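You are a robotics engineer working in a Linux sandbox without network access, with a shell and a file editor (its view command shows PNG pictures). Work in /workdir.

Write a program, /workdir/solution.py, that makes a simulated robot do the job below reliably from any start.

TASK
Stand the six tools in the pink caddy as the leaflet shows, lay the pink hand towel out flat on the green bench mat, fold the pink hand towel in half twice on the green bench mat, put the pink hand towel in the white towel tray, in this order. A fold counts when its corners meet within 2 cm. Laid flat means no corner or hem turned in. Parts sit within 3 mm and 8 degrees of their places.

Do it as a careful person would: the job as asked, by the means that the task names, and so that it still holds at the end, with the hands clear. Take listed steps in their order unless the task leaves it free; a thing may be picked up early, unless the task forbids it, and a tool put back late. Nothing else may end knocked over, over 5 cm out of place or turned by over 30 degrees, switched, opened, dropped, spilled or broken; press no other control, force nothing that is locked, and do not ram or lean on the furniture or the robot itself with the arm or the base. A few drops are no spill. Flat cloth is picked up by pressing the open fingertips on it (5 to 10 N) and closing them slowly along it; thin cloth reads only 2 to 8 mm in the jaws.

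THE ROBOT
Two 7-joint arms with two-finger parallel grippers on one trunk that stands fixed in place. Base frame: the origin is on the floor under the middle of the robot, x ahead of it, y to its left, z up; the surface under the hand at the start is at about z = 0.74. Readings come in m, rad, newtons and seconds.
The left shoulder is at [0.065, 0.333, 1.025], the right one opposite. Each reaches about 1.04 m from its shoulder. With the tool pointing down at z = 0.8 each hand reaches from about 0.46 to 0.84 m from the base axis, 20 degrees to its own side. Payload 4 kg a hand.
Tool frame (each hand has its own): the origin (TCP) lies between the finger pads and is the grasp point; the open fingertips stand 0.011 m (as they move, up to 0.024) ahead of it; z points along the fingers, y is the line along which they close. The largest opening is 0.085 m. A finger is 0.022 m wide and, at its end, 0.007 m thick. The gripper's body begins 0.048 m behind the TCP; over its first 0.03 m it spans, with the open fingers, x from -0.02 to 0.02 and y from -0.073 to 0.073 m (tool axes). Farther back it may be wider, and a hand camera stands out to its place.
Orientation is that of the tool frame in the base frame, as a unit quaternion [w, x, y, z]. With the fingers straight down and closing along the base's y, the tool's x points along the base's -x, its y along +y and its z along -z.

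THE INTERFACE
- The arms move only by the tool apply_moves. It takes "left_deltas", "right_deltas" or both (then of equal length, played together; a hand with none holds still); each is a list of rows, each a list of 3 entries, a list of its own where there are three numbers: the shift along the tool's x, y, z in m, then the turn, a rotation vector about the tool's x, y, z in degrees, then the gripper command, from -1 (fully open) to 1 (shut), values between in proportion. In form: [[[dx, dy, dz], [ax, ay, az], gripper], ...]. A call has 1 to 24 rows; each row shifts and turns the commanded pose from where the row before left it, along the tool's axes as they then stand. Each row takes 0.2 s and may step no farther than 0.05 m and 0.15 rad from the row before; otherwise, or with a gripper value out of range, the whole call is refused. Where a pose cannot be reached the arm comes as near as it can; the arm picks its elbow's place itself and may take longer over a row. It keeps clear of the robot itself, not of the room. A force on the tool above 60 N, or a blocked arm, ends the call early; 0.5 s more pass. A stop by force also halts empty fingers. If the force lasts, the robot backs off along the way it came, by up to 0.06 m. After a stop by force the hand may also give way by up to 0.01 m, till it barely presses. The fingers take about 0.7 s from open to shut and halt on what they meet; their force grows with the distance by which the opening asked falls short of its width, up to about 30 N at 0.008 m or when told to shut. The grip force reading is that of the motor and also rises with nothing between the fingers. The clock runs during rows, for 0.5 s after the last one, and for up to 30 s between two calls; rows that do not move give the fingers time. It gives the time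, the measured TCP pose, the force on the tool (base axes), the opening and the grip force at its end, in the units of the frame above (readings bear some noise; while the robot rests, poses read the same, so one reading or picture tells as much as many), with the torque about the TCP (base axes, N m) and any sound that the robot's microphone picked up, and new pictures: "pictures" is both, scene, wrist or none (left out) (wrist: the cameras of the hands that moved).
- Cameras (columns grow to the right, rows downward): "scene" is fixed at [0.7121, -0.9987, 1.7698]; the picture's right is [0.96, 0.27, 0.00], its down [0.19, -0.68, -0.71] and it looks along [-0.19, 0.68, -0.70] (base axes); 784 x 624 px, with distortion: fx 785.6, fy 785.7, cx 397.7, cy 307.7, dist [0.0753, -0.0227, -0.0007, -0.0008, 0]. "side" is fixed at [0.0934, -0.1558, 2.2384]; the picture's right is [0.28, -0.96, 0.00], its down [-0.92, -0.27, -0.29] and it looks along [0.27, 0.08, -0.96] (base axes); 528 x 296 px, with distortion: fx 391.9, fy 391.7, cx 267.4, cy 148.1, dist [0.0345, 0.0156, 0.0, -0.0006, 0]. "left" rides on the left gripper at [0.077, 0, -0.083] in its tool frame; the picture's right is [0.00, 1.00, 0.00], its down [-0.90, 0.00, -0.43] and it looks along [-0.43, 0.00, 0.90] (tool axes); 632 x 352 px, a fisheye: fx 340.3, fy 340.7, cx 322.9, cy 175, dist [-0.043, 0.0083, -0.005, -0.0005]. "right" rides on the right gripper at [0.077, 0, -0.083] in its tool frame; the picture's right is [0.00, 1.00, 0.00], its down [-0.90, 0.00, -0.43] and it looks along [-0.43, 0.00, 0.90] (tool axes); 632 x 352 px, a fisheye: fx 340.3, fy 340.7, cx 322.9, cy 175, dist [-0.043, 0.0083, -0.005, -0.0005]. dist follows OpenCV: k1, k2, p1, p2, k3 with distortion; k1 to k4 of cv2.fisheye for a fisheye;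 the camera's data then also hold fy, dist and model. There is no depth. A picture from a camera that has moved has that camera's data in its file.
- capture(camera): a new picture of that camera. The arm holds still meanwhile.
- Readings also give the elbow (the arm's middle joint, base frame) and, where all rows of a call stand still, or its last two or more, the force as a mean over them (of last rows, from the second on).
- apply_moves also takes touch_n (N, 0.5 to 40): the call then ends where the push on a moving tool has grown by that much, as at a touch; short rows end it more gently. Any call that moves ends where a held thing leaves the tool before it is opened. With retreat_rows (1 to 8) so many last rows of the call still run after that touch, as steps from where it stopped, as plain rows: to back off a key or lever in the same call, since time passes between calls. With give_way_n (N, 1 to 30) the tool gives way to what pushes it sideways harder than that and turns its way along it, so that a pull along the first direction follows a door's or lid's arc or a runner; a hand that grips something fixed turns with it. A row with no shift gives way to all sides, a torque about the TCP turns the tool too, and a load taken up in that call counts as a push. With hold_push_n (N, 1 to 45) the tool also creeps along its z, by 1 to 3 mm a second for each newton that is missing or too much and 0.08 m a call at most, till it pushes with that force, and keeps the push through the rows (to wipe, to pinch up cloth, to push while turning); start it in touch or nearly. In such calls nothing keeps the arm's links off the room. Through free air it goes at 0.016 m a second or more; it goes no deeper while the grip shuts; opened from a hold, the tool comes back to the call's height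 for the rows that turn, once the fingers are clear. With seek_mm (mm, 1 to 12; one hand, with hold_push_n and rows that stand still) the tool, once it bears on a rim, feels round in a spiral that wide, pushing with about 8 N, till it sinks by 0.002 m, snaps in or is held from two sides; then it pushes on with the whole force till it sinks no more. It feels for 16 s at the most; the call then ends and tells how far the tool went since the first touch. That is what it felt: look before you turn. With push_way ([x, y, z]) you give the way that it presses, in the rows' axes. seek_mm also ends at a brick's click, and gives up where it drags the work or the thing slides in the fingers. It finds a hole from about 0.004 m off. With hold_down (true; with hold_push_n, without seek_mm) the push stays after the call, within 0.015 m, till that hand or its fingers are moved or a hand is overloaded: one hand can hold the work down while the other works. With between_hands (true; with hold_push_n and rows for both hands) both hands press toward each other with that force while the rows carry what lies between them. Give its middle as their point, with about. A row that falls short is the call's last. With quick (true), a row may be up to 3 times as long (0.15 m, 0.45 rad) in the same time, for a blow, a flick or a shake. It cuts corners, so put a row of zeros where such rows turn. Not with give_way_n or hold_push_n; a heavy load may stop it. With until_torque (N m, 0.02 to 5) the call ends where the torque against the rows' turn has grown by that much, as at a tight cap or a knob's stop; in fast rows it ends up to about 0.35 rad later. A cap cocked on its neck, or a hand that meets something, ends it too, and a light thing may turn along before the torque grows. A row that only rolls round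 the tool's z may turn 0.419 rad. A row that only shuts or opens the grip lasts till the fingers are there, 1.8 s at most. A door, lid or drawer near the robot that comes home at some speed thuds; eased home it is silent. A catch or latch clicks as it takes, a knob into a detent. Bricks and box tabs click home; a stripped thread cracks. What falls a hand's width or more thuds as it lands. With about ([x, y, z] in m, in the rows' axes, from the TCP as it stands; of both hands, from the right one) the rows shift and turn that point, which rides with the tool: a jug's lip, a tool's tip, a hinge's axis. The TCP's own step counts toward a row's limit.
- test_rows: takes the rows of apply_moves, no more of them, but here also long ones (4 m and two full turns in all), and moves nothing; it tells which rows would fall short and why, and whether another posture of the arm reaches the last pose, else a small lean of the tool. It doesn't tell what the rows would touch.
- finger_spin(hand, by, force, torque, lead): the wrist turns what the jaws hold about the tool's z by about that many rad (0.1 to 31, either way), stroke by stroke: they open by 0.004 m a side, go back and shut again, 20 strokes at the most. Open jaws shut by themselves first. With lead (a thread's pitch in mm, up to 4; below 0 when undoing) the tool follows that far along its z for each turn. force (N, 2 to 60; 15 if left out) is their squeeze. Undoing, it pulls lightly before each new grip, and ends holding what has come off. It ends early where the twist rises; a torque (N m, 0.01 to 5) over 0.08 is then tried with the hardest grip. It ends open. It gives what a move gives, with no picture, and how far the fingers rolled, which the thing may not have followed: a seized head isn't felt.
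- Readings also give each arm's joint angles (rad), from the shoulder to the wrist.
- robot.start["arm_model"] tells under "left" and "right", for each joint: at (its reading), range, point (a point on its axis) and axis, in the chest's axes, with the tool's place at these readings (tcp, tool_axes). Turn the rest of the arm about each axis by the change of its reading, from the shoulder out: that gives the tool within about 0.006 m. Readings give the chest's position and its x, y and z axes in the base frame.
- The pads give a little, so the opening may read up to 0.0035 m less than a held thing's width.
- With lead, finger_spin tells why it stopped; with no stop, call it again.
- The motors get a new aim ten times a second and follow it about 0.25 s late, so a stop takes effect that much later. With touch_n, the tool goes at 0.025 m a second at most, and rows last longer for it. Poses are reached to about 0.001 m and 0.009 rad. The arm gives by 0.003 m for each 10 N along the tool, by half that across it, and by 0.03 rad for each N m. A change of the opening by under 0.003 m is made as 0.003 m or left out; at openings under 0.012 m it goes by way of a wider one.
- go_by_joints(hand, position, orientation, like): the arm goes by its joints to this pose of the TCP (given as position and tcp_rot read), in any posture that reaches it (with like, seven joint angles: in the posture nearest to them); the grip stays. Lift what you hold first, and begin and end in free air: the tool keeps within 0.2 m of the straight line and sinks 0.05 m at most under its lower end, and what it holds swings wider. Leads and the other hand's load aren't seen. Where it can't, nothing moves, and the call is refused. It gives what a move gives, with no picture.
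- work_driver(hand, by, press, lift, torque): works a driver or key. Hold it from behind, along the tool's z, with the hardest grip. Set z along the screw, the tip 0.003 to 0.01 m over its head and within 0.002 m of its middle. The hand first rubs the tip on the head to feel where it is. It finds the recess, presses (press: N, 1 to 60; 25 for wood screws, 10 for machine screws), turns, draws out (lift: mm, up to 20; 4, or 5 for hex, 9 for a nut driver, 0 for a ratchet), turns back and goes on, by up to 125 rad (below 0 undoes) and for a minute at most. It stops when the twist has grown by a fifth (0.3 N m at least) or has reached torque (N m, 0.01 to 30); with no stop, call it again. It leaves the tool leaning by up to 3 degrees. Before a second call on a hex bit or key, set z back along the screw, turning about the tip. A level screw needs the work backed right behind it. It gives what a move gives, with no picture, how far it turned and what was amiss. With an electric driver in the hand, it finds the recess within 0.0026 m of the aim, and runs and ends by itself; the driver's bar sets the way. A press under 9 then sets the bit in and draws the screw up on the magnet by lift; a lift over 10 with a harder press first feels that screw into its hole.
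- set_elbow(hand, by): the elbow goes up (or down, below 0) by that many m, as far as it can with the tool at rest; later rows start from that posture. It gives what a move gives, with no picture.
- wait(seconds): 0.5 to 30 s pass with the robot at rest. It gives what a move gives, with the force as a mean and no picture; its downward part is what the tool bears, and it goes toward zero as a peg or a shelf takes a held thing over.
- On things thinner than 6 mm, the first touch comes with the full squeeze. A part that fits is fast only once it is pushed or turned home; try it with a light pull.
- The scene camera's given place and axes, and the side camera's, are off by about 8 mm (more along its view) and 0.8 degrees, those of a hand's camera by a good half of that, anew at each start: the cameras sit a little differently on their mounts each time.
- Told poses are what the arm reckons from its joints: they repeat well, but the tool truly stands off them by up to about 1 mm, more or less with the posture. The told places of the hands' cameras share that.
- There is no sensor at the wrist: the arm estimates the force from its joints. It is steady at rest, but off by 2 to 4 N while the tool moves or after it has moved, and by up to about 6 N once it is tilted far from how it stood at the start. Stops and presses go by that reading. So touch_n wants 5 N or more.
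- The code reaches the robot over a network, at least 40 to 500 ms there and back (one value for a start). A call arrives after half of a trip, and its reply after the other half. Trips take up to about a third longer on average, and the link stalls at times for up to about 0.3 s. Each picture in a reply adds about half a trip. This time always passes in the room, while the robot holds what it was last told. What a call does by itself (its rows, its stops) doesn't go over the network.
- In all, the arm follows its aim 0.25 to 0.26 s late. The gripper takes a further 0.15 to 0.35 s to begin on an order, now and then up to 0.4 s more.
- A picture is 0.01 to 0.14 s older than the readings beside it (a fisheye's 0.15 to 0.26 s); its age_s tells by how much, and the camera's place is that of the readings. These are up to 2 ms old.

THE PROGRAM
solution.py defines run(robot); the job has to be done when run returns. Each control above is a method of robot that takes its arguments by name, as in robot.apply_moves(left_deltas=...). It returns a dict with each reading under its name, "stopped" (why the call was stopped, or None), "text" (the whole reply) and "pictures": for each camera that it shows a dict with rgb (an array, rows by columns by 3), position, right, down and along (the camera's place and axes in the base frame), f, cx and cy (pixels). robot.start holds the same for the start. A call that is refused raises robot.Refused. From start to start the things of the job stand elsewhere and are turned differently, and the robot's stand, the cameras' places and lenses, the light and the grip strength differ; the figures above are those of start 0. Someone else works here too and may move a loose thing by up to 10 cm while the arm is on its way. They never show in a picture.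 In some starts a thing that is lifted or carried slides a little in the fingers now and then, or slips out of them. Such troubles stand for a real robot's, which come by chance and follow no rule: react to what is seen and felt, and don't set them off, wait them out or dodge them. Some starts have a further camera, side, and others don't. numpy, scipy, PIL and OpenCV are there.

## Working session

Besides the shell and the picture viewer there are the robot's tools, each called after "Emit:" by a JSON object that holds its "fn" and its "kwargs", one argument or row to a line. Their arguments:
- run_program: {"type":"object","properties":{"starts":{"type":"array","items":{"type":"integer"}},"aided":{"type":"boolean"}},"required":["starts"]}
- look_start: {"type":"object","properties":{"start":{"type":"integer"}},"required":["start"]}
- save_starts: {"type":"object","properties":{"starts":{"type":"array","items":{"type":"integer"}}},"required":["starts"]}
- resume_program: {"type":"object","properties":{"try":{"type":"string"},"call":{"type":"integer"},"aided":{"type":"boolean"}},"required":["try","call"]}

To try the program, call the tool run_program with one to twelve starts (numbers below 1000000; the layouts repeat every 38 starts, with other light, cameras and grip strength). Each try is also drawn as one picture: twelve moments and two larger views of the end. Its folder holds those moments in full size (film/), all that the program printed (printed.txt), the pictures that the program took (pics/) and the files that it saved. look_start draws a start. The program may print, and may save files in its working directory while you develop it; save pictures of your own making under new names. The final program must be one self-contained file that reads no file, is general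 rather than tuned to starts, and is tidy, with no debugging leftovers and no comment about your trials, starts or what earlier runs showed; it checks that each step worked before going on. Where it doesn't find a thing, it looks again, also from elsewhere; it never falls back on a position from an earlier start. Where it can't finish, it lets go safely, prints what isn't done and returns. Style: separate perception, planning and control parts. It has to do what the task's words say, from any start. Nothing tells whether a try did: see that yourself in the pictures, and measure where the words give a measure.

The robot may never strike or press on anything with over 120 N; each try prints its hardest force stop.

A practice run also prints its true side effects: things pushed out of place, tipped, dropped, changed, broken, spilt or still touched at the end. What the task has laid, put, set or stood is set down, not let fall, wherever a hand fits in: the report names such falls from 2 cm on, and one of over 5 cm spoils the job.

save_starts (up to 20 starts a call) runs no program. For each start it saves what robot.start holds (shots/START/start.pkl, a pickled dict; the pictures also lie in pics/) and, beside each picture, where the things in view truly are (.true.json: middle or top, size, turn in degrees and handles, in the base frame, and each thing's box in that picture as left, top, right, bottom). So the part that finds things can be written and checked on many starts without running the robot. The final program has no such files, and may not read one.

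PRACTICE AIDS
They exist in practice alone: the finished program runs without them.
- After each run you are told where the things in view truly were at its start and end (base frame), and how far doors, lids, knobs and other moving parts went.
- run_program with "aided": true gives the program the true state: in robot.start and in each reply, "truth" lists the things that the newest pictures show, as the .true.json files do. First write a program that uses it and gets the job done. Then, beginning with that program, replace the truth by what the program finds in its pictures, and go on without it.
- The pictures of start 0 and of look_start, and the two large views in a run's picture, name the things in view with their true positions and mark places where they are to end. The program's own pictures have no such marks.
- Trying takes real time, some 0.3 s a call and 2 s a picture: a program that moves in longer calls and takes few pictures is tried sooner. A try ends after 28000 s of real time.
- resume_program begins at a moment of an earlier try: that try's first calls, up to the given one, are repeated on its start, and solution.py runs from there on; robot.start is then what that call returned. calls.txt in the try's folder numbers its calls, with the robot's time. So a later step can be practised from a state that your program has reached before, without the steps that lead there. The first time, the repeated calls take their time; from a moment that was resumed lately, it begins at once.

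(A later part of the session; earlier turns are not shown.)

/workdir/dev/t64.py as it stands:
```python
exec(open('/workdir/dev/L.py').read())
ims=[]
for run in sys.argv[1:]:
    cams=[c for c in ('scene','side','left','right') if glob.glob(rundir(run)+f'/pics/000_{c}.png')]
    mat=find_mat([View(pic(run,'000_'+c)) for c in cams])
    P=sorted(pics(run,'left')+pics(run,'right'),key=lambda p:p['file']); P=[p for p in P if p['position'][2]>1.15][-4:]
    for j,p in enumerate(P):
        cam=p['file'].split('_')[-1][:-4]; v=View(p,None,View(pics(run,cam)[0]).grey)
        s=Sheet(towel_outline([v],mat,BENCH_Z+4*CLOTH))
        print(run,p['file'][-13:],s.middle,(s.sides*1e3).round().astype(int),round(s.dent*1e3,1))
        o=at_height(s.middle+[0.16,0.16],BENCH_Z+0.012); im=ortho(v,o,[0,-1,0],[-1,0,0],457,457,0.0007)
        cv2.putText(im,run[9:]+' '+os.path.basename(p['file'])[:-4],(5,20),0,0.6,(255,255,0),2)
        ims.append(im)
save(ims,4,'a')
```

View /workdir/view/a.png

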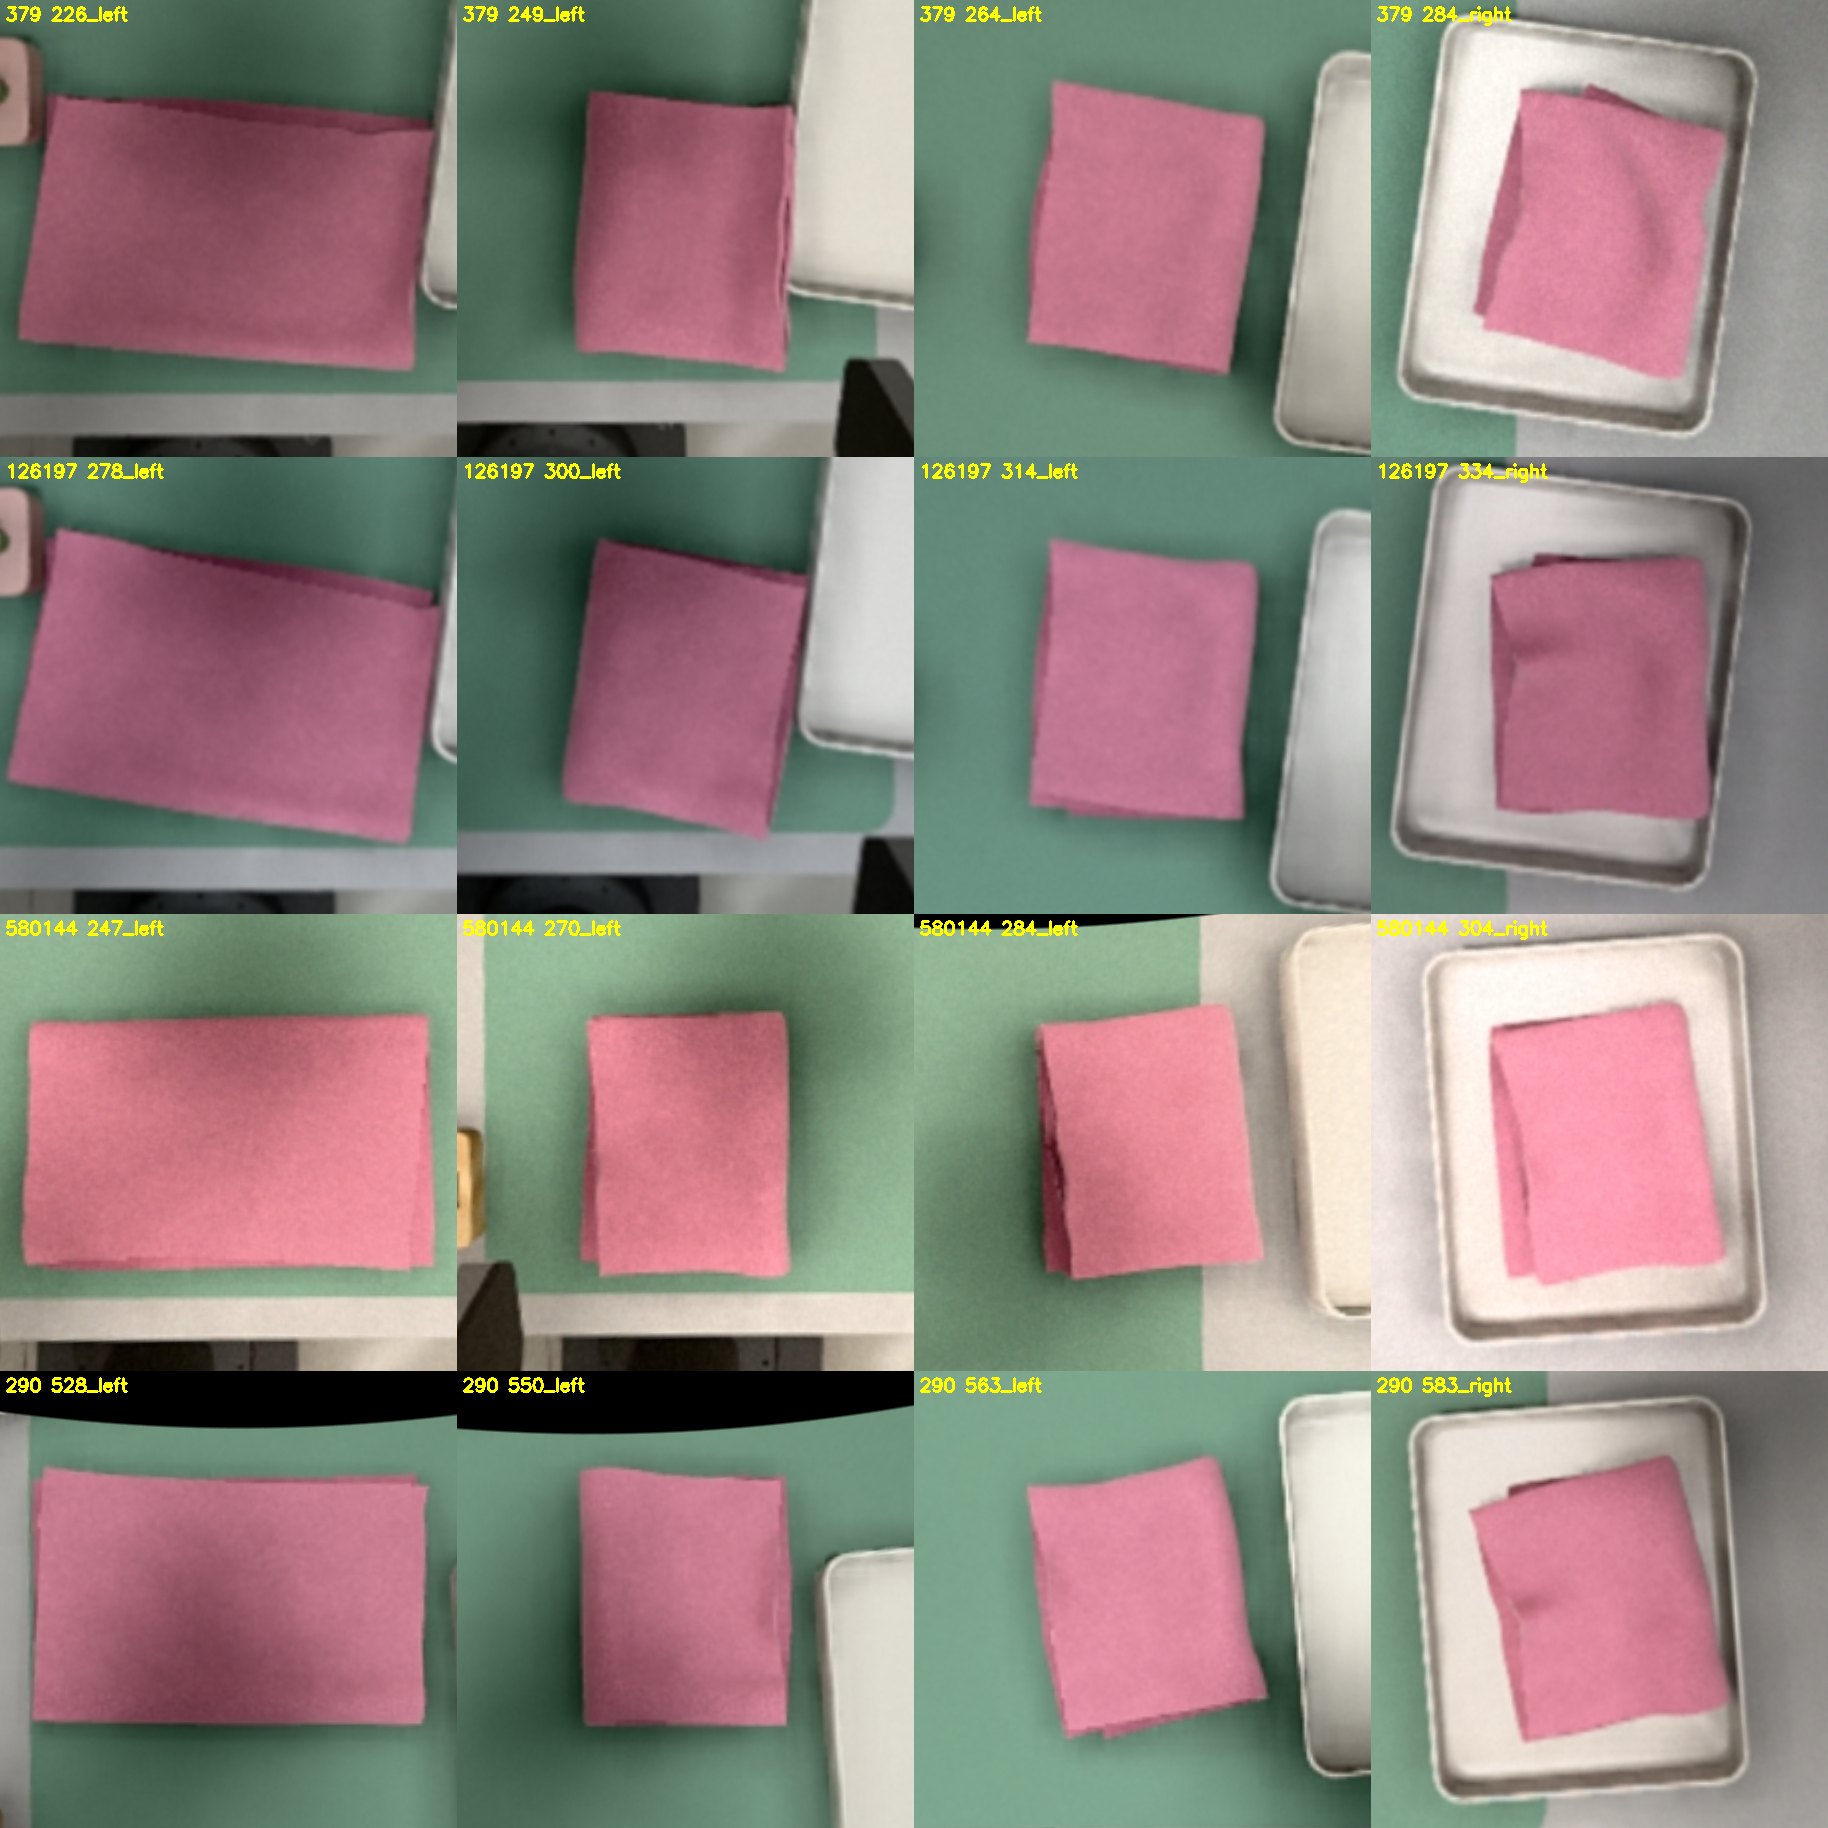

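```bash
cd /workdir; cat dev/hooks.py dev/skip.py dev/lim.py dev/st.py; ls -d runs/0[56]* runs/07* | sed 's/runs.//' | tr '\n' ' '
```

```text
# ---- development logging
import time as _time
_LOG = open("log.txt", "a"); _T = {}; _t0 = _time.time(); _RIG = []
np.set_printoptions(precision=4, suppress=True, linewidth=200)
def log(*a):
    print(f"{_RIG[0].readings['time'] if _RIG else 0:6.1f} {_time.time()-_t0:5.0f}", *a, file=_LOG, flush=True)
def _note(r):
    for x in r.get("truth") or []: _T[x["name"]] = x
_NAMES = {"caddy": "manicure caddy", "parts board": "left manicure caddy parts board"}
def _tr(shape):
    x = _T.get(_NAMES.get(shape.name, shape.name))
    return "" if not x or "centre" not in x else f"TRUE {x['centre']} yaw {x.get('yaw')} tilt {x.get('tilt')} z {x.get('foot_top_z')}"
def _ps(P): return "None" if P is None else f"{P.p} yaw {P.yaw:.1f} z {P.R[:,2].round(3)}"
def _wrap(owner, name, after=None, before=None):
    f = owner[name] if isinstance(owner, dict) else getattr(owner, name)
    def g(*a, **k):
        if before: before(*a, **k)
        r = f(*a, **k)
        if after: after(r, *a, **k)
        return r
    if isinstance(owner, dict): owner[name] = g
    else: setattr(owner, name, g)
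_N = [0]
def _called(r, rig, control, **k):
    L = rig.readings; _note(L); _N[0] += 1
    hands = [h for h in HANDS if h + "_deltas" in k or k.get("hand") == h]
    n = max([len(v) for kk, v in k.items() if kk.endswith("_deltas")] or [0])
    g = {kk: v for kk, v in k.items() if kk in ("touch_n", "hold_push_n", "seek_mm", "quick")}
    extra = [l[:200] for l in L["text"].split("\n") if l and not l.startswith(("left_", "right_", "time", "chest", "left joints", "right joints", "stops so", "hardest"))]
    log(f"  #{_N[0]} {control[:5]} {n or ''} {g or ''}", *[f"| {h[0]} {L[h+'_position']} e={((rig.pose(h).p-rig.aims[h].p)*1e3).round(1)} {np.degrees(rig.aims[h].turn_to(rig.pose(h))).round(1)} F={L[h+'_contact_force']} w={L[h+'_gripper_width']} gf={L[h+'_finger_force']}" for h in hands], (L["stopped"] or "")[:60], [x for x in extra if not x.startswith("stopped in row")] or "")
_wrap(Rig, "call", _called)
def _init(r, rig, robot):
    _RIG[:] = [rig]; _note(robot.start); cap = robot.capture
    def capture(**k):
        x = cap(**k); _note(x); _N[0] += 1; log(f"  #{_N[0]} capture", k["camera"]); return x
    try: robot.capture = capture
    except Exception as e: log("no capture hook", e)
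_wrap(Rig, "__init__", _init)
G = globals()
_QUIET = [0]
def _loud(name, after):
    def before(*a, **k): _QUIET[0] += 1
    def aft(r, *a, **k): _QUIET[0] -= 1; after(r, *a, **k)
    _wrap(G, name, aft, before)
_loud("find_holder", lambda r, sh, *a: log("find", sh.name, _ps(r), _tr(sh)))
_loud("find_tool", lambda r, sh, *a: log("find", sh.name, _ps(r), _tr(sh)))
_wrap(G, "find_mat", lambda r, *a: log("mat", _ps(r)))
_wrap(G, "find_tray", lambda r, *a: log("tray", _ps(r), _T.get("towel tray")))
_wrap(G, "track", lambda r, sh, *a, **k: _QUIET[0] or log("track", sh.name, r[1].met, "/", r[1].expected, (r[1].values * 1000).round(1), _ps(r[0]), _tr(sh)))
_wrap(G, "calibrate", lambda r, *a, **k: log("calibrate", (r[2].values * 1000).round(1), r[2].met, "/", r[2].expected))
def _held(r, tool, held, hand, view, others, tipped):
    x = _T.get(tool.name) or {}
    def e(P): return None if P is None or not x else ((np.array(x["centre"]) - (hand @ P).to_world(UP * tool.height / 2)) * 1e3).round(1)
    log("INHAND", tool.name, "true-nominal", e(held), "true-fit", e(r), "fit tip", r and np.degrees(held.turn_to(r)).round(0), "tilt", x.get("tilt"), "yaw", x and round(wrap(x["yaw"] - (hand @ held).yaw, tool.symmetry), 1))
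    _dump("held", tool=tool.name, held=(held.p, held.R), hand=(hand.p, hand.R), view=view.src)
_wrap(G, "find_held", _held)
_wrap(G, "seen_at", lambda r, sh, *a: r is not None and r < 0.7 and log("seen_at", sh.name, "%.2f" % r))
_wrap(G, "plan_seating", lambda r, a, tool, *_: log("plan", tool.name, r))
_wrap(G, "plan_relay", lambda r, a, tool, pose: log("relay", tool.name, r and (r[0], _ps(r[1]))))
_wrap(G, "plan_route", lambda r, *a: (r is None or r.gap < 0.012) and log("route gap", r and r.gap))
def _sb(self, *a): Exception.__init__(self, *a); log("SETBACK", *a)
Setback.__init__ = _sb

import pickle as _pk
def _viewed(r, rig, camera, picture): r.src = (dict(picture), rig.mount_errors.get(camera), rig.greys.get(camera), rig.width(camera) if camera in HANDS else None, (rig.pose(camera).p, rig.pose(camera).R) if camera in HANDS else None)
_wrap(Rig, "view", _viewed)
def _dump(kind, **k):
    with open(f"d{_N[0]:03d}_{kind}.pkl", "wb") as f: _pk.dump(dict(k, truth=dict(_T)), f)

def _towel(tag=""):
    x = _T.get("pink hand towel") or {}
    c = np.array(x.get("own_corners", np.zeros((4, 3))))
    d = lambda i, j: int(round(np.linalg.norm(c[i] - c[j]) * 1e3))
    log("TOWEL", tag, (c * 1000).round().astype(int).tolist(), "sides", [d(i, (i + 1) % 4) for i in range(4)], "diag", [d(0, 2), d(1, 3)], "open", x.get("lies_open"), "top", x.get("top_z"))
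def _looked(r, job, *a, **k):
    s = r; r = s.outline; _towel("look")
    log("SHEET", (s.corners * 1000).round().astype(int).tolist(), "sides", (s.sides * 1000).round(), "dent %.1f" % (s.dent * 1e3), "blunt", (s.bluntness * 1000).round(), "area %.3f" % (area_of(r) / TOWEL_LENGTH / TOWEL_WIDTH))
    _dump("towel", view=job.view.src, outline=r, things={sh.name: (P.p, P.R) for sh, P in job.things.items()}, place=job.place, ways=list(job.ways))
_wrap(TowelJob, "look", _looked)
def _carry(job, holds, lay, *a, **k):
    fold = isinstance(lay, Turnover)
    log("CARRY", *[f"{h} {H.pose.p} yaw {wrap(H.pose.yaw+180):.0f} cost {H.cost:.1f}" for h, H in holds.items()], "way", lay.way + 180 * isinstance(lay, Stowing), "kind", ("F" if fold else "L") + str(next(iter(holds.values())).pinch.layers))
    _dump("carry", holds={h: (H.pose.p, H.pose.R) for h, H in holds.items()})
_wrap(TowelJob, "carry", None, _carry); _wrap(TowelJob, "turn_over", None, _carry)
_wrap(TowelJob, "slide", None, lambda job, hand, path: log("CARRY", hand, "way", job.ways[1] + wrap(path[-1].yaw - path[0].yaw), "kind S4"))
def _co(r, view, corner, endward, sideward, inset, z):
    x = _T.get("pink hand towel") or {}; c = np.array(x.get("own_corners", np.zeros((4, 3))))[:, :2]
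    near = c[np.linalg.norm(c - corner, axis=1) < 0.045]; M = np.array([endward, sideward])
    log("CORNER", None if r is None else (M @ r * 1e3).round(1), "true", ((near - corner) @ M.T * 1e3).round(1).tolist())
    _dump("corner", view=view.src, args=(corner, endward, sideward, inset, z))
_wrap(G, "corner_offset", _co)
_wrap(G, "calibrate", lambda r, views, things, *a, **k: _dump("calib", views=[v.src for v in views], things={sh.name: (P.p, P.R) for sh, P in things.items()}, error=r[0]))
_wrap(G, "corner_spread", lambda r, *a: log("VERDICT est%.0f" % (r * 1e3)))
_wrap(G, "has_flap", lambda r, *a: r and log("VERDICT flap"))
_wrap(Sheet, "is_folded", lambda r, s, n: r or log("VERDICT notfolded", n))
def _cl(r, view, hand, opening):
    _dump("cling", view=view.src)
    if r: log("VERDICT clings")
_wrap(G, "clings_to_fingers", _cl)

def _skip(self):
    self.bench.park(other(self.hand)); self.find_holders(); self.calibrate()
    for tool in TOOLS:
        x = _T.get(tool.name)
        if x and not x["tilt"]: self.things[tool] = upright(x["centre"], x["foot_top_z"][0], x["yaw"])
CaddyJob.run = _skip
def _limit(rig, *a, **k):
    if _time.time() - _t0 > 1200: raise GivenUp("time")
_wrap(Rig, "call", None, _limit)
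import sys,re,glob,ast,numpy as np
V='-v' in sys.argv
def fmt(v): return '%+d,%+d'%tuple(np.round(v))
for f in sorted(sum([glob.glob(f'/workdir/runs/{p}/log.txt') for p in sys.argv[1:]],[]),key=lambda f:int(f.split('start')[-1].split('/')[0].split('_')[0])):
    t0=0; out=[]; kind=''; order=None; g=''; pend=False
    for l in open(f):
        if 'CARRY' in l:
            way=float(l.split(' way ')[1].split()[0]); kind=l.split()[-1]; out.append('|%s w%d'%(kind,round(way)))
            u=np.array([np.cos(np.radians(way)),np.sin(np.radians(way))]); M=np.array([u,[-u[1],u[0]]])
        m=re.findall(r' w=([0-9.]+)',l)
        if ' #' in l:
            t=float(l.split()[0]); n=re.search(r'apply (\d+)',l)
            if n and t-t0>0.2*int(n.group(1))+4.6 and 'touch_n' not in l and 'seek' not in l and out: out.append('~%s'%n.group(1))
            t0=t
        if pend and m: out.append('g'+'/'.join('%.0f'%(float(x)*1e3) for x in m)); pend=False
        if 'hold_push' in l and m and float(m[0])<0.03: pend=True
        if 'left the' in l: out.append('SLIP')
        if 'tool passed' in l: out.append('FORCE')
        if 'SETBACK' in l: out.append('['+l.split('SETBACK')[1].strip()[:50]+']')
        if 'VERDICT' in l: out.append('<'+l.split('VERDICT')[1].strip()[:60]+'>')
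        if 'TOWEL' in l:
            c=np.array(ast.literal_eval(re.search(r'\[\[.*?\]\]',l).group()),float); o=l.split(' open ')[1].split()[0]; tag=l.split('TOWEL')[1].split()[0]
            if tag=='hang':
                if kind=='F1': rear=np.argsort(c[:,:2]@u)[:2]; rear=sorted(rear,key=lambda i:-c[i,:2]@M[1]); tops=rear
                if kind=='F2' : i=int(np.argmin([c[t,:2]@u for t in tops])); order=[3-tops[1-i],tops[1-i],tops[i],3-tops[i]]
            if tag!='look' and not V: continue
            if tag!='look': o=tag[:2]
            if kind=='F1' and tag!='hang': out.append(f"{o} L{fmt(M@(c[tops[0]]-c[3-tops[0]])[:2])} R{fmt(M@(c[tops[1]]-c[3-tops[1]])[:2])}")
            elif kind in('F2','L4','S4') and order and not(kind=='F2' and tag=='hang'):
                h=max(np.linalg.norm(a[:2]-b[:2]) for a in c for b in c)
                out.append(f"{o} "+' '.join(fmt(M@(c[i]-c[order[0]])[:2]) for i in order[1:])+f" ={h:.0f} ^{float(l.split()[-1])*1000-740:.0f}")
            elif tag=='look': out.append(o)
    print(f.split('/')[-2][9:],' '.join(out).replace('|L1 ','|'))
050_start1 050_start10 050_start11 050_start12 050_start14 050_start15 050_start2 050_start3 050_start5 050_start7 050_start8 050_start9 051_start7 052_start7 053_start12 053_start38 053_start4 053_start44 053_start51 053_start54 053_start57 053_start58 053_start61 053_start62 053_start64 053_start65 054_start62 055_start62 056_start62 057_start62 058_start62 059_start62 060_start62 061_start62 062_start62 063_start62 064_start62 065_start62 066_start62 067_start100 067_start103 067_start76 067_start77 067_start79 067_start81 067_start83 067_start84 067_start89 067_start90 067_start95 067_start96 068_start117 068_start118 068_start119 068_start121 068_start126 068_start127 068_start129 068_start136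 068_start137 068_start138 068_start140 068_start141 069_start152 069_start153 069_start154 069_start158 069_start160 069_start161 069_start162 069_start163 069_start166 069_start168 069_start169 069_start170 070_start194 070_start202 070_start203 070_start209 070_start210 070_start211 070_start212 070_start213 070_start214 070_start215 070_start216 070_start217 071_start213 072_start228 072_start232 072_start240 072_start241 072_start247 072_start248 072_start249 072_start250 072_start252 072_start253 072_start254 072_start255 073_start28 073_start29 073_start290 073_start293 073_start30 073_start31 073_start32 073_start33 073_start34 073_start35 073_start36 073_start37 075_start126197 075_start215742 075_start359121 075_start361556 075_start379 075_start409 075_start507370 075_start580144 075_start638918 075_start695107 075_start853953 075_start88754 
```

```bash
cd /workdir; timeout 100 python3 dev/st.py '050_*' '053_*' '067_*' '068_*' '069_*' '070_*' '072_*' | sed 's/^\([0-9]*\).*|F1/\1 F1/' | sed 's/<est[0-9]*>//g; s/ g[0-9/]*//g; s/\^[0-9]*//g' | awk '{printf "L%d ", $1%38; print}' | sort -t L -k2 -n | cut -c1-200
```

```text
L0 152 F1 w0 ~5 0.53 L-6,+7 R+6,+8 |F2 w91 0.27 +7,+5 +16,+6 +0,+11 =17   |S4 w85 0.28 +8,+5 +16,+6 +0,+11 =17   |L4 w82 0.26 +5,+4 +7,+1 -8,+2 =15  
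L0 228 F1 w0 0.53 L-7,+14 R+8,+14 |F2 w91 ~7 0.27 +13,+7 +3,+0 +1,+7 =15   |S4 w80 0.27 +13,+6 +3,+0 +0,+5 =15   |L4 w81 0.26 +14,+4 +8,-3 +1,+1 =14  
L0 38 F1 w0 0.5 L-14,+4 R+19,+18 |F2 w92 0.5 |F2 w92 0.5 <notfolded 1>
L0 76 F1 w0 ~5 0.52 L-7,+11 R+5,+13 |F2 w90 0.28 +11,+7 -1,-9 -4,-6 =20   |S4 w85 0.28 +11,+7 -1,-10 -4,-7 =21  0.27 +9,+6 +3,-12 -5,-9 =21   0.27 +5,-1 -3,-16 -10,-14 =20  
L1 1 F1 w-2 ~5 0.52 L-13,+4 R+0,+8 |F2 w90 ~5 0.27 +5,+10 +21,+11 +4,+7 =24  |L4 w-110 0.24 +0,-2 -26,-11 -12,-9 =28 
L1 153 F1 w0 ~1 0.52 L-8,+6 R+4,+9 |F2 w91 0.52 |F2 w91 0.52 |F2 w91 0.52 |F2 w91 0.52 |F2 w91 0.52 |F2 w91 0.52 |F2 w91 0.52 |F2 w91 0.52 |F2 w91 0.52 |F2 w91 0.52 |F2 w91 0.52 |F2 w91 0.52 |F2 w91 0
L1 77 F1 w3 ~1 ~5 0.53 L-9,+9 R+3,+11 |F2 w94 0.28 +10,+9 +10,-9 +4,-8 =19  <notfolded 2>
L2 154 F1 w-1 ~1 ~5 0.53 L-4,+9 R+5,+10 |F2 w89 0.27 +9,+4 +10,+4 +3,+8 =11   |S4 w86 0.27 +9,+4 +9,+5 +1,+8 =10   |L4 w85 0.26 +9,+2 +5,-3 +0,+2 =9  
L2 2 F1 w0 0.52 L-6,+5 R+4,+7 |F2 w91 0.28 +5,+5 +15,+11 -11,+18 =27  |L4 w-95 0.26 +1,-4 -6,-5 +22,-4 =28 
L3 117 [the almond oil bottle does noto into its socket] [the almond oil bottle was not found] [the almond oil bottle was not found] [the almond oil bottle was not found] [the almond oil bottle was no
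L3 3 F1 w0 0.52 L-17,+6 R+3,+11 |F2 w90 0.27 +6,+16 +8,+7 -6,+6 =17  |L4 w-114 0.26 -2,-8 +3,-3 +19,-1 =22 
L3 79 F1 w0 ~1 ~5 0.52 L-9,+10 R+4,+11 |F2 w90 0.27 +10,+9 +4,-5 -2,-3 =17   |S4 w71 0.28 +10,+9 +3,-6 -3,-5 =19  0.27 +0,+5 -7,-11 -18,-12 =25   0.27 -9,+4 -16,-13 -26,-12 =28  
L4 118 F1 w-2 ~5 ~4 0.53 L-2,+15 R-7,+11 |F2 w89 ~5 0.28 +14,+2 +14,+9 +0,+0 =17   |S4 w82 0.27 +15,+3 +14,+9 +0,+0 =17   |L4 w81 [time] [time]
L4 194 F1 w1 ~5 0.53 L-8,+15 R+3,+14 |F2 w91 0.28 +16,+8 +2,+5 +0,+5 =18   |S4 w82 [time] [time]
L4 232 F1 w-1 0.53 L-4,+9 R+5,+10 |F2 w89 ~7 0.26 +9,+4 -1,-1 -5,+3 =14   |S4 w82 0.27 +9,+4 -1,-1 -5,+2 =15   |L4 w82 0.27 +10,+5 +6,-2 -2,+1 =13  
L4 4 F1 w-3 ~1 ~5 0.53 L+7,-12 R-5,-9 |F2 w-94 0.27 +9,-4 +12,-7 +4,-9 =14  
L5 119 F1 w-1 ~1 ~5 0.53 L+9,-9 R-4,-8 |F2 w-92 0.27 +8,-4 +13,-3 +0,-11 =15   |S4 w86 0.28 +6,-5 +9,-2 -4,-7 =15   |L4 w85 0.26 +5,-6 +10,-4 -4,-6 =15  
L5 5 F1 w0 ~5 0.52 L-2,+5 R+0,+8 |F2 w90 ~5 0.27 +4,+1 +8,+4 -14,+13 =24  |L4 w-90 0.26 +6,+4 -1,+1 +23,-11 =27 
L5 81 F1 w-1 ~1 SLIP ~4 0.56 L+36,-10 R+35,-6 <notfolded 1>
L6 158 F1 w0 ~5 0.53 L-3,+7 R+7,+11 |F2 w91 ~5 0.27 +7,+3 +9,+3 +2,+10 =10   |S4 w91 0.28 +7,+3 +9,+2 +2,+9 =10   |L4 w89 0.26 +6,+0 +6,-2 -5,+4 =13  
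L6 44 F1 w-1 ~1 SLIP ~4 0.5 L-9,+6 R+18,+13 |F2 w92 0.26 +5,+7 +19,+4 +7,+19 =20  
L7 121 F1 w-1 0.53 L-4,+7 R+1,+8 |F2 w90 0.53 |F2 w90 0.27 +7,+4 +12,+3 -5,-1 =17   |S4 w84 0.28 +7,+5 +12,+3 -6,-1 =18   |L4 w84 0.26 +3,+1 +6,-5 -10,-4 =15  
L7 7 F1 w-1 ~5 0.53 L-2,+7 R+2,+7 |F2 w90 0.28 +8,+2 +10,+5 -5,+3 =15  |L4 w-98 0.26 +0,+0 +2,+1 +19,+0 =19 
L7 83 F1 w0 ~1 0.53 L-4,+7 R+5,+9 |F2 w92 0.27 +7,+4 +11,-7 -1,-6 =13   |S4 w88 0.27 +7,+3 +10,-8 -2,-7 =13  0.26 -1,-1 -1,-15 -15,-13 =19   0.26 +1,+0 -1,-15 -18,-14 =23  
L8 160 F1 w178 ~5 0.53 L+2,-13 R-6,-10 |F2 w89 0.28 +9,-7 +3,-3 -2,-3 =12   |S4 w113 0.27 +9,-6 +4,-2 -2,-1 =12   |L4 w114 0.26 +11,-7 +10,-1 +3,-3 =13  
L8 8 F1 w-180 ~5 0.52 L+0,-10 R-6,-4 |F2 w89 ~5 0.27 +5,-7 +10,-11 -7,-4 =18  |L4 w-67 0.26 +28,+5 +25,+4 +41,-5 =41 
L8 84 F1 w-180 ~5 0.52 L+1,-12 R-7,-9 |F2 w89 0.26 +9,-6 +4,+3 +4,+2 =11   |S4 w108 0.27 +10,-6 +4,+4 +4,+2 =11  0.26 +12,-5 +10,+4 +3,+1 =13   0.26 +10,-4 +10,+5 +2,+0 =11  
L9 161 F1 w0 ~1 ~5 0.53 L-5,+12 R+6,+9 |F2 w89 0.27 +11,+5 +5,+0 -1,+5 =12   |S4 w90 0.27 +11,+5 +5,+0 -1,+5 =12   |L4 w89 0.26 +10,+4 +5,-4 -3,+0 =14  
L9 9 F1 w0 ~5 0.51 L-3,+5 R+7,+7 |F2 w91 0.27 +5,+3 +14,+0 -2,+2 =16  |L4 w-92 0.25 +4,+4 +1,+9 +17,+8 =19 
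L10 10 F1 w-180 ~5 0.52 L+0,-5 R-7,-4 |F2 w90 0.28 +3,-7 +0,-6 -28,-1 =32  |L4 w-79 0.27 -2,+6 -3,+6 +22,+3 =25 
L10 162 [the left hand was stopped on its way] [the corrector pen was not found] [the corrector pen was not found] [the corrector pen was not found] [the corrector pen was not found] [the corrector pe
L11 11 F1 w180 SLIP 0.53 L-1,-7 R-4,-4 |F2 w90 0.28 +4,-4 +8,-11 -3,-4 =14  |L4 w-113 0.27 +3,+2 -2,+11 +11,+7 =14 
L11 163 F1 w-2 ~1 ~5 0.53 L-4,+9 R+3,+15 |F2 w89 0.26 +11,+4 +13,+10 +5,+8 =16   |S4 w70 0.28 +11,+3 +12,+10 +4,+8 =16   |L4 w67 0.26 +10,+3 +12,+7 +2,+7 =14  
L12 12 F1 w178 ~5 SLIP 1.0 L-352,+4 R-353,+10 |F2 w86 0.59 -9,-356 -221,-224 +4,-6 =356  |L4 w-82 0.4 -10,+111 +127,+76 +22,-11 =148 
L12 12 F1 w180 ~5 0.52 L-4,-11 R-11,-5 |F2 w91 0.28 +5,-11 +5,-15 -4,-9 =16  
L12 126 F1 w-180 ~5 0.53 L+21,-9 R-4,-8 |F2 w90 0.27 +8,-3 +22,-12 +9,-29 =30   |S4 w99 0.27 +8,-3 +21,-13 +6,-27 =28   |L4 w98 0.27 -1,-8 +20,-13 +3,-27 =27  
L12 202 F1 w179 ~5 0.54 L-3,-12 R-11,-10 |F2 w90 0.28 +10,-10 +10,-12 +2,-1 =16   |S4 w95 0.27 +10,-11 +9,-12 +2,-1 =15   |L4 w98 0.26 +11,-10 +12,-10 +3,-5 =15  
L12 240 F1 w179 0.53 L+12,-18 R-3,-11 |F2 w85 0.28 +11,-2 +14,-15 -10,-32 =37   |L4 w0 ~7 0.66 -310,-64 -76,-78 +138,-65 =448  |w0 ~7 [time] [time] [time] [time]
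L13 127 [something has been moved] [something has been moved] [the dusting brush does not stand in its socket] 0.4 |w-3 ~1 0.91 |w177 1.0 |w-3 ~1 ~5 0.99 |w177 1.0 |w-3 ~1 ~5 0.98 |w-3 ~5 0.42 |w177 ~
L13 203 0.4 |w-3 ~1 0.88 |w177 1.0 |w-3 ~1 0.98 |w177 0.15 |w-3 ~5 SLIP 0.13 |w177 ~1 0.14 |w177 ~1 0.12 |w-3 ~1 SLIP 0.12 |w-3 ~1 [time] [time]
L13 241 0.4 |w0 ~1 ~7 0.7 |w180 ~7 0.72 |w0 ~7 0.57 |w180 ~7 ~7 ~24 0.63 |w0 ~1 ~7 0.63 |w0 [time] [time]
L13 51 0.4 |w177 ~1 0.6 |w177 ~1 ~5 0.79 |w177 ~1 0.85 |w177 ~1 0.87 |w177 ~1 0.86 |w177 ~1 0.88 |w177 ~1 0.86 |w177 ~1 0.86 [the towel does not lie flat]
L13 89 0.4 |w177 ~1 0.57 |w177 ~1 0.62 |w177 ~1 0.7 |w177 ~1 0.67 |w-3 0.71 |w-3 ~1 0.65 [time]
L14 14 F1 w179 ~5 0.52 L-4,-8 R-8,-6 |F2 w89 0.27 +6,-8 +8,-15 -6,-7 =17  |L4 w-78 0.26 -1,+7 -3,+12 +9,+6 =12 
L14 166 F1 w0 ~5 0.51 L-12,+7 R+6,+11 |F2 w91 0.28 +8,+10 +9,+6 -4,+9 =13   |S4 w104 SLIP 0.28 +9,+9 +9,+5 -4,+7 =14   |L4 w102 0.27 +6,+5 +10,+5 -10,+2 =20  
L14 90 F1 w180 ~5 0.53 L-3,-11 R-8,-9 |F2 w89 0.27 +9,-9 +3,+3 -2,+6 =19   |S4 w101 0.27 +8,-9 +2,+4 -3,+7 =19  0.26 +13,-9 +8,+4 -1,+2 =17   0.26 +3,-13 -1,+1 -7,-2 =15  
L15 129 F1 w0 ~1 ~5 0.51 L-9,+7 R+14,+12 |F2 w89 0.27 +7,+9 +7,+5 -6,+14 =16   |S4 w115 0.27 +7,+9 +7,+4 -5,+13 =15   |L4 w112 0.25 +2,+5 +4,+1 -12,+7 =17  
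L15 15 F1 w1 ~5 ~4 0.52 L-15,+6 R+5,+8 |F2 w91 ~5 0.27 +6,+12 +2,+10 -21,+8 =27  |L4 w-67 0.26 +5,-2 +8,+2 +29,-5 =30 
L16 168 F1 w1 ~5 0.52 L-3,+9 R+1,+13 |F2 w92 ~4 0.28 +10,+2 -4,+1 -8,+0 =18   |S4 w104 0.27 +10,+2 -4,+1 -7,+1 =17   |L4 w102 0.27 +16,+3 -1,+0 -4,+7 =20  
L16 54 F1 w-1 ~1 ~5 0.51 L-2,+3 R+9,+15 |F2 w89 0.27 +3,+1 +10,+6 -5,+18 =19  
L17 169 F1 w1 ~1 ~5 0.53 L-13,+7 R+2,+11 |F2 w91 0.28 +8,+13 +7,+9 -4,+10 =15   |S4 w79 ~1 0.28 +7,+13 +6,+8 -5,+8 =14   |L4 w79 0.26 +6,+7 +9,+3 -4,+2 =12  
L18 170 F1 w3 ~1 ~5 0.52 L-5,+6 R+6,+8 |F2 w93 0.27 +6,+5 +9,+2 -6,+3 =15   |S4 w122 0.28 +6,+4 +9,+1 -5,+4 =14   |L4 w118 0.27 +3,+4 +11,+1 -9,-2 =20  
L19 209 F1 w-179 ~5 ~4 0.54 L-2,-16 R-4,-8 |F2 w91 0.26 +10,-4 +1,-7 +3,-4 =11   |S4 w64 0.27 +11,-4 +2,-6 +3,-4 =11   |L4 w64 0.27 +16,-6 +0,-2 -2,-8 =18  
L19 247 F1 w-2 0.51 L-3,+8 R+5,+17 |F2 w91 0.27 +10,+0 +3,+4 +5,+7 =10   |S4 w64 0.28 +10,+0 +3,+4 +4,+6 =10   |L4 w64 0.27 +11,+1 +1,+0 -3,+6 =15   [time]
L19 57 F1 w178 ~5 0.52 L+0,-12 R-9,-8 |F2 w88 0.27 +8,-8 +11,-11 +9,-12 =16  
L19 95 F1 w-179 ~5 0.52 L+4,-9 R-8,-5 |F2 w88 0.27 +6,-6 +3,+5 +1,+0 =11   |S4 w62 SLIP 0.27 +6,-7 +3,+4 +1,-2 =11  0.25 +7,-5 -1,+8 +4,+0 =15   0.26 +8,-5 +2,+9 +4,+0 =15  
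L20 210 F1 w179 ~5 0.52 L-2,-12 R-8,-10 |F2 w89 0.28 +10,-8 +9,-9 +1,+1 =13   |S4 w118 0.28 +10,-7 +9,-8 +1,+2 =13   |L4 w120 0.26 +12,-7 +10,-7 +3,-1 =14  
L20 248 F1 w2 ~7 0.51 L-6,+10 R+18,+16 |F2 w96 0.27 +11,+5 +15,+6 +8,+24 =26   |S4 w120 SLIP 0.28 +12,+6 +15,+3 +10,+23 =25   |L4 w117 0.26 +12,+4 +15,+0 +7,+16 =17  
L20 58 0.4 |w0 ~1 ~5 0.72 |w180 ~1 ~5 0.77 |w0 SLIP 0.77 |w0 ~1 0.77 |w0 ~1 0.77 |w0 ~1 0.78 |w0 ~1 SLIP 0.77 |w0 ~1 0.78 [the towel does not lie flat]
L20 96 F1 w-179 ~1 ~5 0.53 L+1,-13 R-4,-7 |F2 w89 0.27 +8,-3 +5,+7 +0,+4 =11   |S4 w113 0.28 +7,-3 +4,+7 +0,+5 =11  0.27 +11,-4 +7,+9 +2,+7 =14   0.26 +14,-5 +8,+11 +5,+3 =17  
L21 211 F1 w179 ~5 0.5 L-2,-12 R-9,-7 |F2 w90 0.27 +7,-10 +1,-6 -4,-2 =14   |S4 w65 0.28 +7,-10 +1,-6 -4,-3 =13   |L4 w65 0.26 +5,-9 +4,-6 -6,-2 =13  
L21 249 F1 w0 ~7 0.51 L+1,+6 R+6,+9 |F2 w89 ~7 0.27 +6,-2 +10,-4 -2,+0 =13   |S4 w68 0.28 +6,-3 +10,-4 -1,-2 =12   |L4 w0 0.28 +5,+5 +10,+8 +2,+0 =13  |w180 [time] [time] [time]
L22 136 [the dusting brush does not stand in its socket] [the dusting brush cannot beripped where it is] ~4 [the dusting brush cannot beripped where it is] ~4 [the dusting brush cannot beripped where 
L22 212 F1 w-3 ~5 0.53 L-10,+11 R+7,+14 |F2 w87 0.28 +13,+10 +10,+5 +6,+12 =16   |S4 w65 0.27 +12,+9 +10,+6 +5,+11 =15   |L4 w63 0.26 +12,+8 +11,+4 +3,+8 =14  
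L22 250 F1 w-3 ~1 0.53 L-8,+13 R+5,+14 |F2 w87 0.28 +12,+8 +14,+8 +2,+7 =16   |S4 w67 0.28 +12,+7 +13,+7 +1,+5 =15   |L4 w64 0.26 +9,+5 +12,+3 +0,+5 =12  
L23 137 F1 w-1 0.51 L-11,+6 R+4,+7 |F2 w91 0.27 +6,+6 +15,+9 -1,+8 =17   |S4 w106 0.28 +6,+6 +15,+8 -1,+8 =17   |L4 w106 0.26 +5,+3 +16,+5 -2,+3 =18  
L23 213 ~7 [thelass nail file has slipped out] [thelass nail file cannot beripped where it is] ~4 [thelass nail file cannot beripped where it is] ~4 [thelass nail file cannot beripped where it is] ~4 
L23 61 F1 w-2 ~5 0.52 L+1,+3 R+5,+4 |F2 w90 0.27 +3,-1 +10,+2 -7,+4 =17  
L24 100 F1 w1 ~1 ~5 0.5 L+9,-8 R-10,-6 |F2 w-90 0.28 +9,-9 +9,+0 +2,-7 =13   |S4 w-268 SLIP 0.27 +15,-9 +14,-1 +6,-8 =17  0.26 +14,-9 +14,+0 +3,-7 =17   0.26 +9,-4 +9,+4 +2,-5 =11  
L24 138 F1 w0 ~1 ~5 0.53 L+5,-9 R-5,-7 |F2 w-91 0.28 +7,-5 +9,-8 -2,-11 =12   |S4 w-267 0.27 +9,-5 +13,-9 +1,-13 =15   |L4 w100 0.26 +2,-5 +5,-5 -5,-8 =11  
L24 214 F1 w1 ~1 ~5 0.53 L+5,-12 R-11,-9 |F2 w-89 0.27 +9,-10 +9,-11 -2,-12 =14   |S4 w-266 0.28 +12,-11 +12,-12 +2,-13 =17   |L4 w99 0.26 +8,-9 +11,-7 +0,-6 =13  
L24 252 F1 w1 ~1 ~7 0.54 L+11,-12 R-2,-12 |F2 w-90 ~7 0.27 +12,-2 +10,-1 +4,-7 =12   |S4 w-266 SLIP 0.27 +13,-2 +11,-1 +6,-7 =13   |L4 w100 0.26 +11,-5 +13,-5 +6,-11 =14  
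L24 62 F1 w0 ~1 0.53 L+8,-13 R-6,-11 |F2 w-91 0.27 +11,-4 +19,-16 +12,-17 =25  
L25 215 F1 w-180 ~5 0.53 L-4,-12 R-8,-9 |F2 w90 0.27 +9,-8 -2,-4 -5,+0 =16   |S4 w69 0.27 +9,-9 -3,-4 -6,-1 =16   |L4 w67 0.26 +16,-12 +1,-2 -3,-3 =21  
L25 253 F1 w0 0.52 L-6,+9 R+10,+13 |F2 w92 ~7 0.27 +10,+5 +11,+8 +1,+14 =14   |S4 w70 0.28 +10,+6 +10,+7 +1,+12 =12   |L4 w0 0.28 -1,+11 -1,+13 -6,+2 =13  |w180 [time] [time] [time] [time]
L26 140 F1 w-1 ~5 0.53 L-3,+5 R+1,+7 |F2 w90 0.28 +5,+3 +11,+8 -4,+6 =15   |S4 w63 0.28 +4,+3 +9,+7 -7,+4 =16   |L4 w62 0.26 +3,+3 +10,+4 -3,+2 =14  
L26 216 F1 w2 ~5 0.53 L-8,+6 R+2,+11 |F2 w93 0.28 +8,+5 +10,+6 -4,+4 =14   |S4 w65 0.28 +8,+5 +10,+6 -5,+3 =15   |L4 w62 0.26 +6,+4 +7,+1 -7,-2 =14  
L26 254 F1 w2 0.52 L-10,+3 R+5,+13 |F2 w94 ~7 0.27 +6,+6 +10,+7 +2,+10 =12   |S4 w63 0.28 +8,+5 +9,+6 +1,+9 =11   |L4 w63 0.26 +8,+5 +14,+5 +5,+6 =15  
L26 64 F1 w0 ~5 0.53 L-5,+7 R+4,+10 |F2 w92 0.28 +6,+4 +9,+9 -2,+9 =13  
L27 103 F1 w0 ~5 0.51 L-3,+6 R+16,+13 |F2 w91 0.27 +6,+3 +10,-8 +0,+4 =16   |S4 w81 0.28 +5,+3 +9,-9 -1,+3 =16  0.27 +1,-2 +8,-13 -7,-9 =15   0.27 -4,-7 -1,-16 -19,-14 =24  
L27 141 F1 w-1 ~5 0.52 L-1,+4 R+4,+6 |F2 w91 0.27 +4,+0 +16,+6 +0,+6 =17   |S4 w76 0.28 +3,+0 +14,+5 -2,+4 =16   |L4 w75 0.26 +4,+0 +15,+3 -2,+0 =17  
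L27 217 F1 w0 ~5 0.53 L-9,+8 R+5,+12 |F2 w92 0.28 +9,+7 +14,+4 +6,+4 =15   |S4 w79 0.27 +9,+6 +14,+2 +5,+3 =14   |L4 w75 0.27 +9,+4 +14,-3 +5,-2 =15  
L27 255 0.42 |w0 ~1 <clings> 0.88 |w180 <clings> 0.93 |w0 0.53 |w180 ~1 ~7 0.72 |w0 ~1 <clings> 0.65 |w0 [time] [time]
L27 65 F1 w0 ~5 0.52 L-10,+9 R+4,+12 |F2 w91 0.28 +10,+10 +17,+5 +7,+6 =18  
```

```bash
cd /workdir; sed -i 's/\[-4:\]/[-3:]/; s/0.16,0.16/0.125,0.125/; s/457,457,0.0007/310,310,0.0008/; s/save(ims,4/save(ims,6/' dev/t64.py; timeout 200 python3 dev/t64.py 075_start361556 075_start359121 075_start215742 075_start695107 075_start638918 075_start507370 073_start293 073_start33 073_start36 073_start30 >/dev/null
```

```text
(no output)
```

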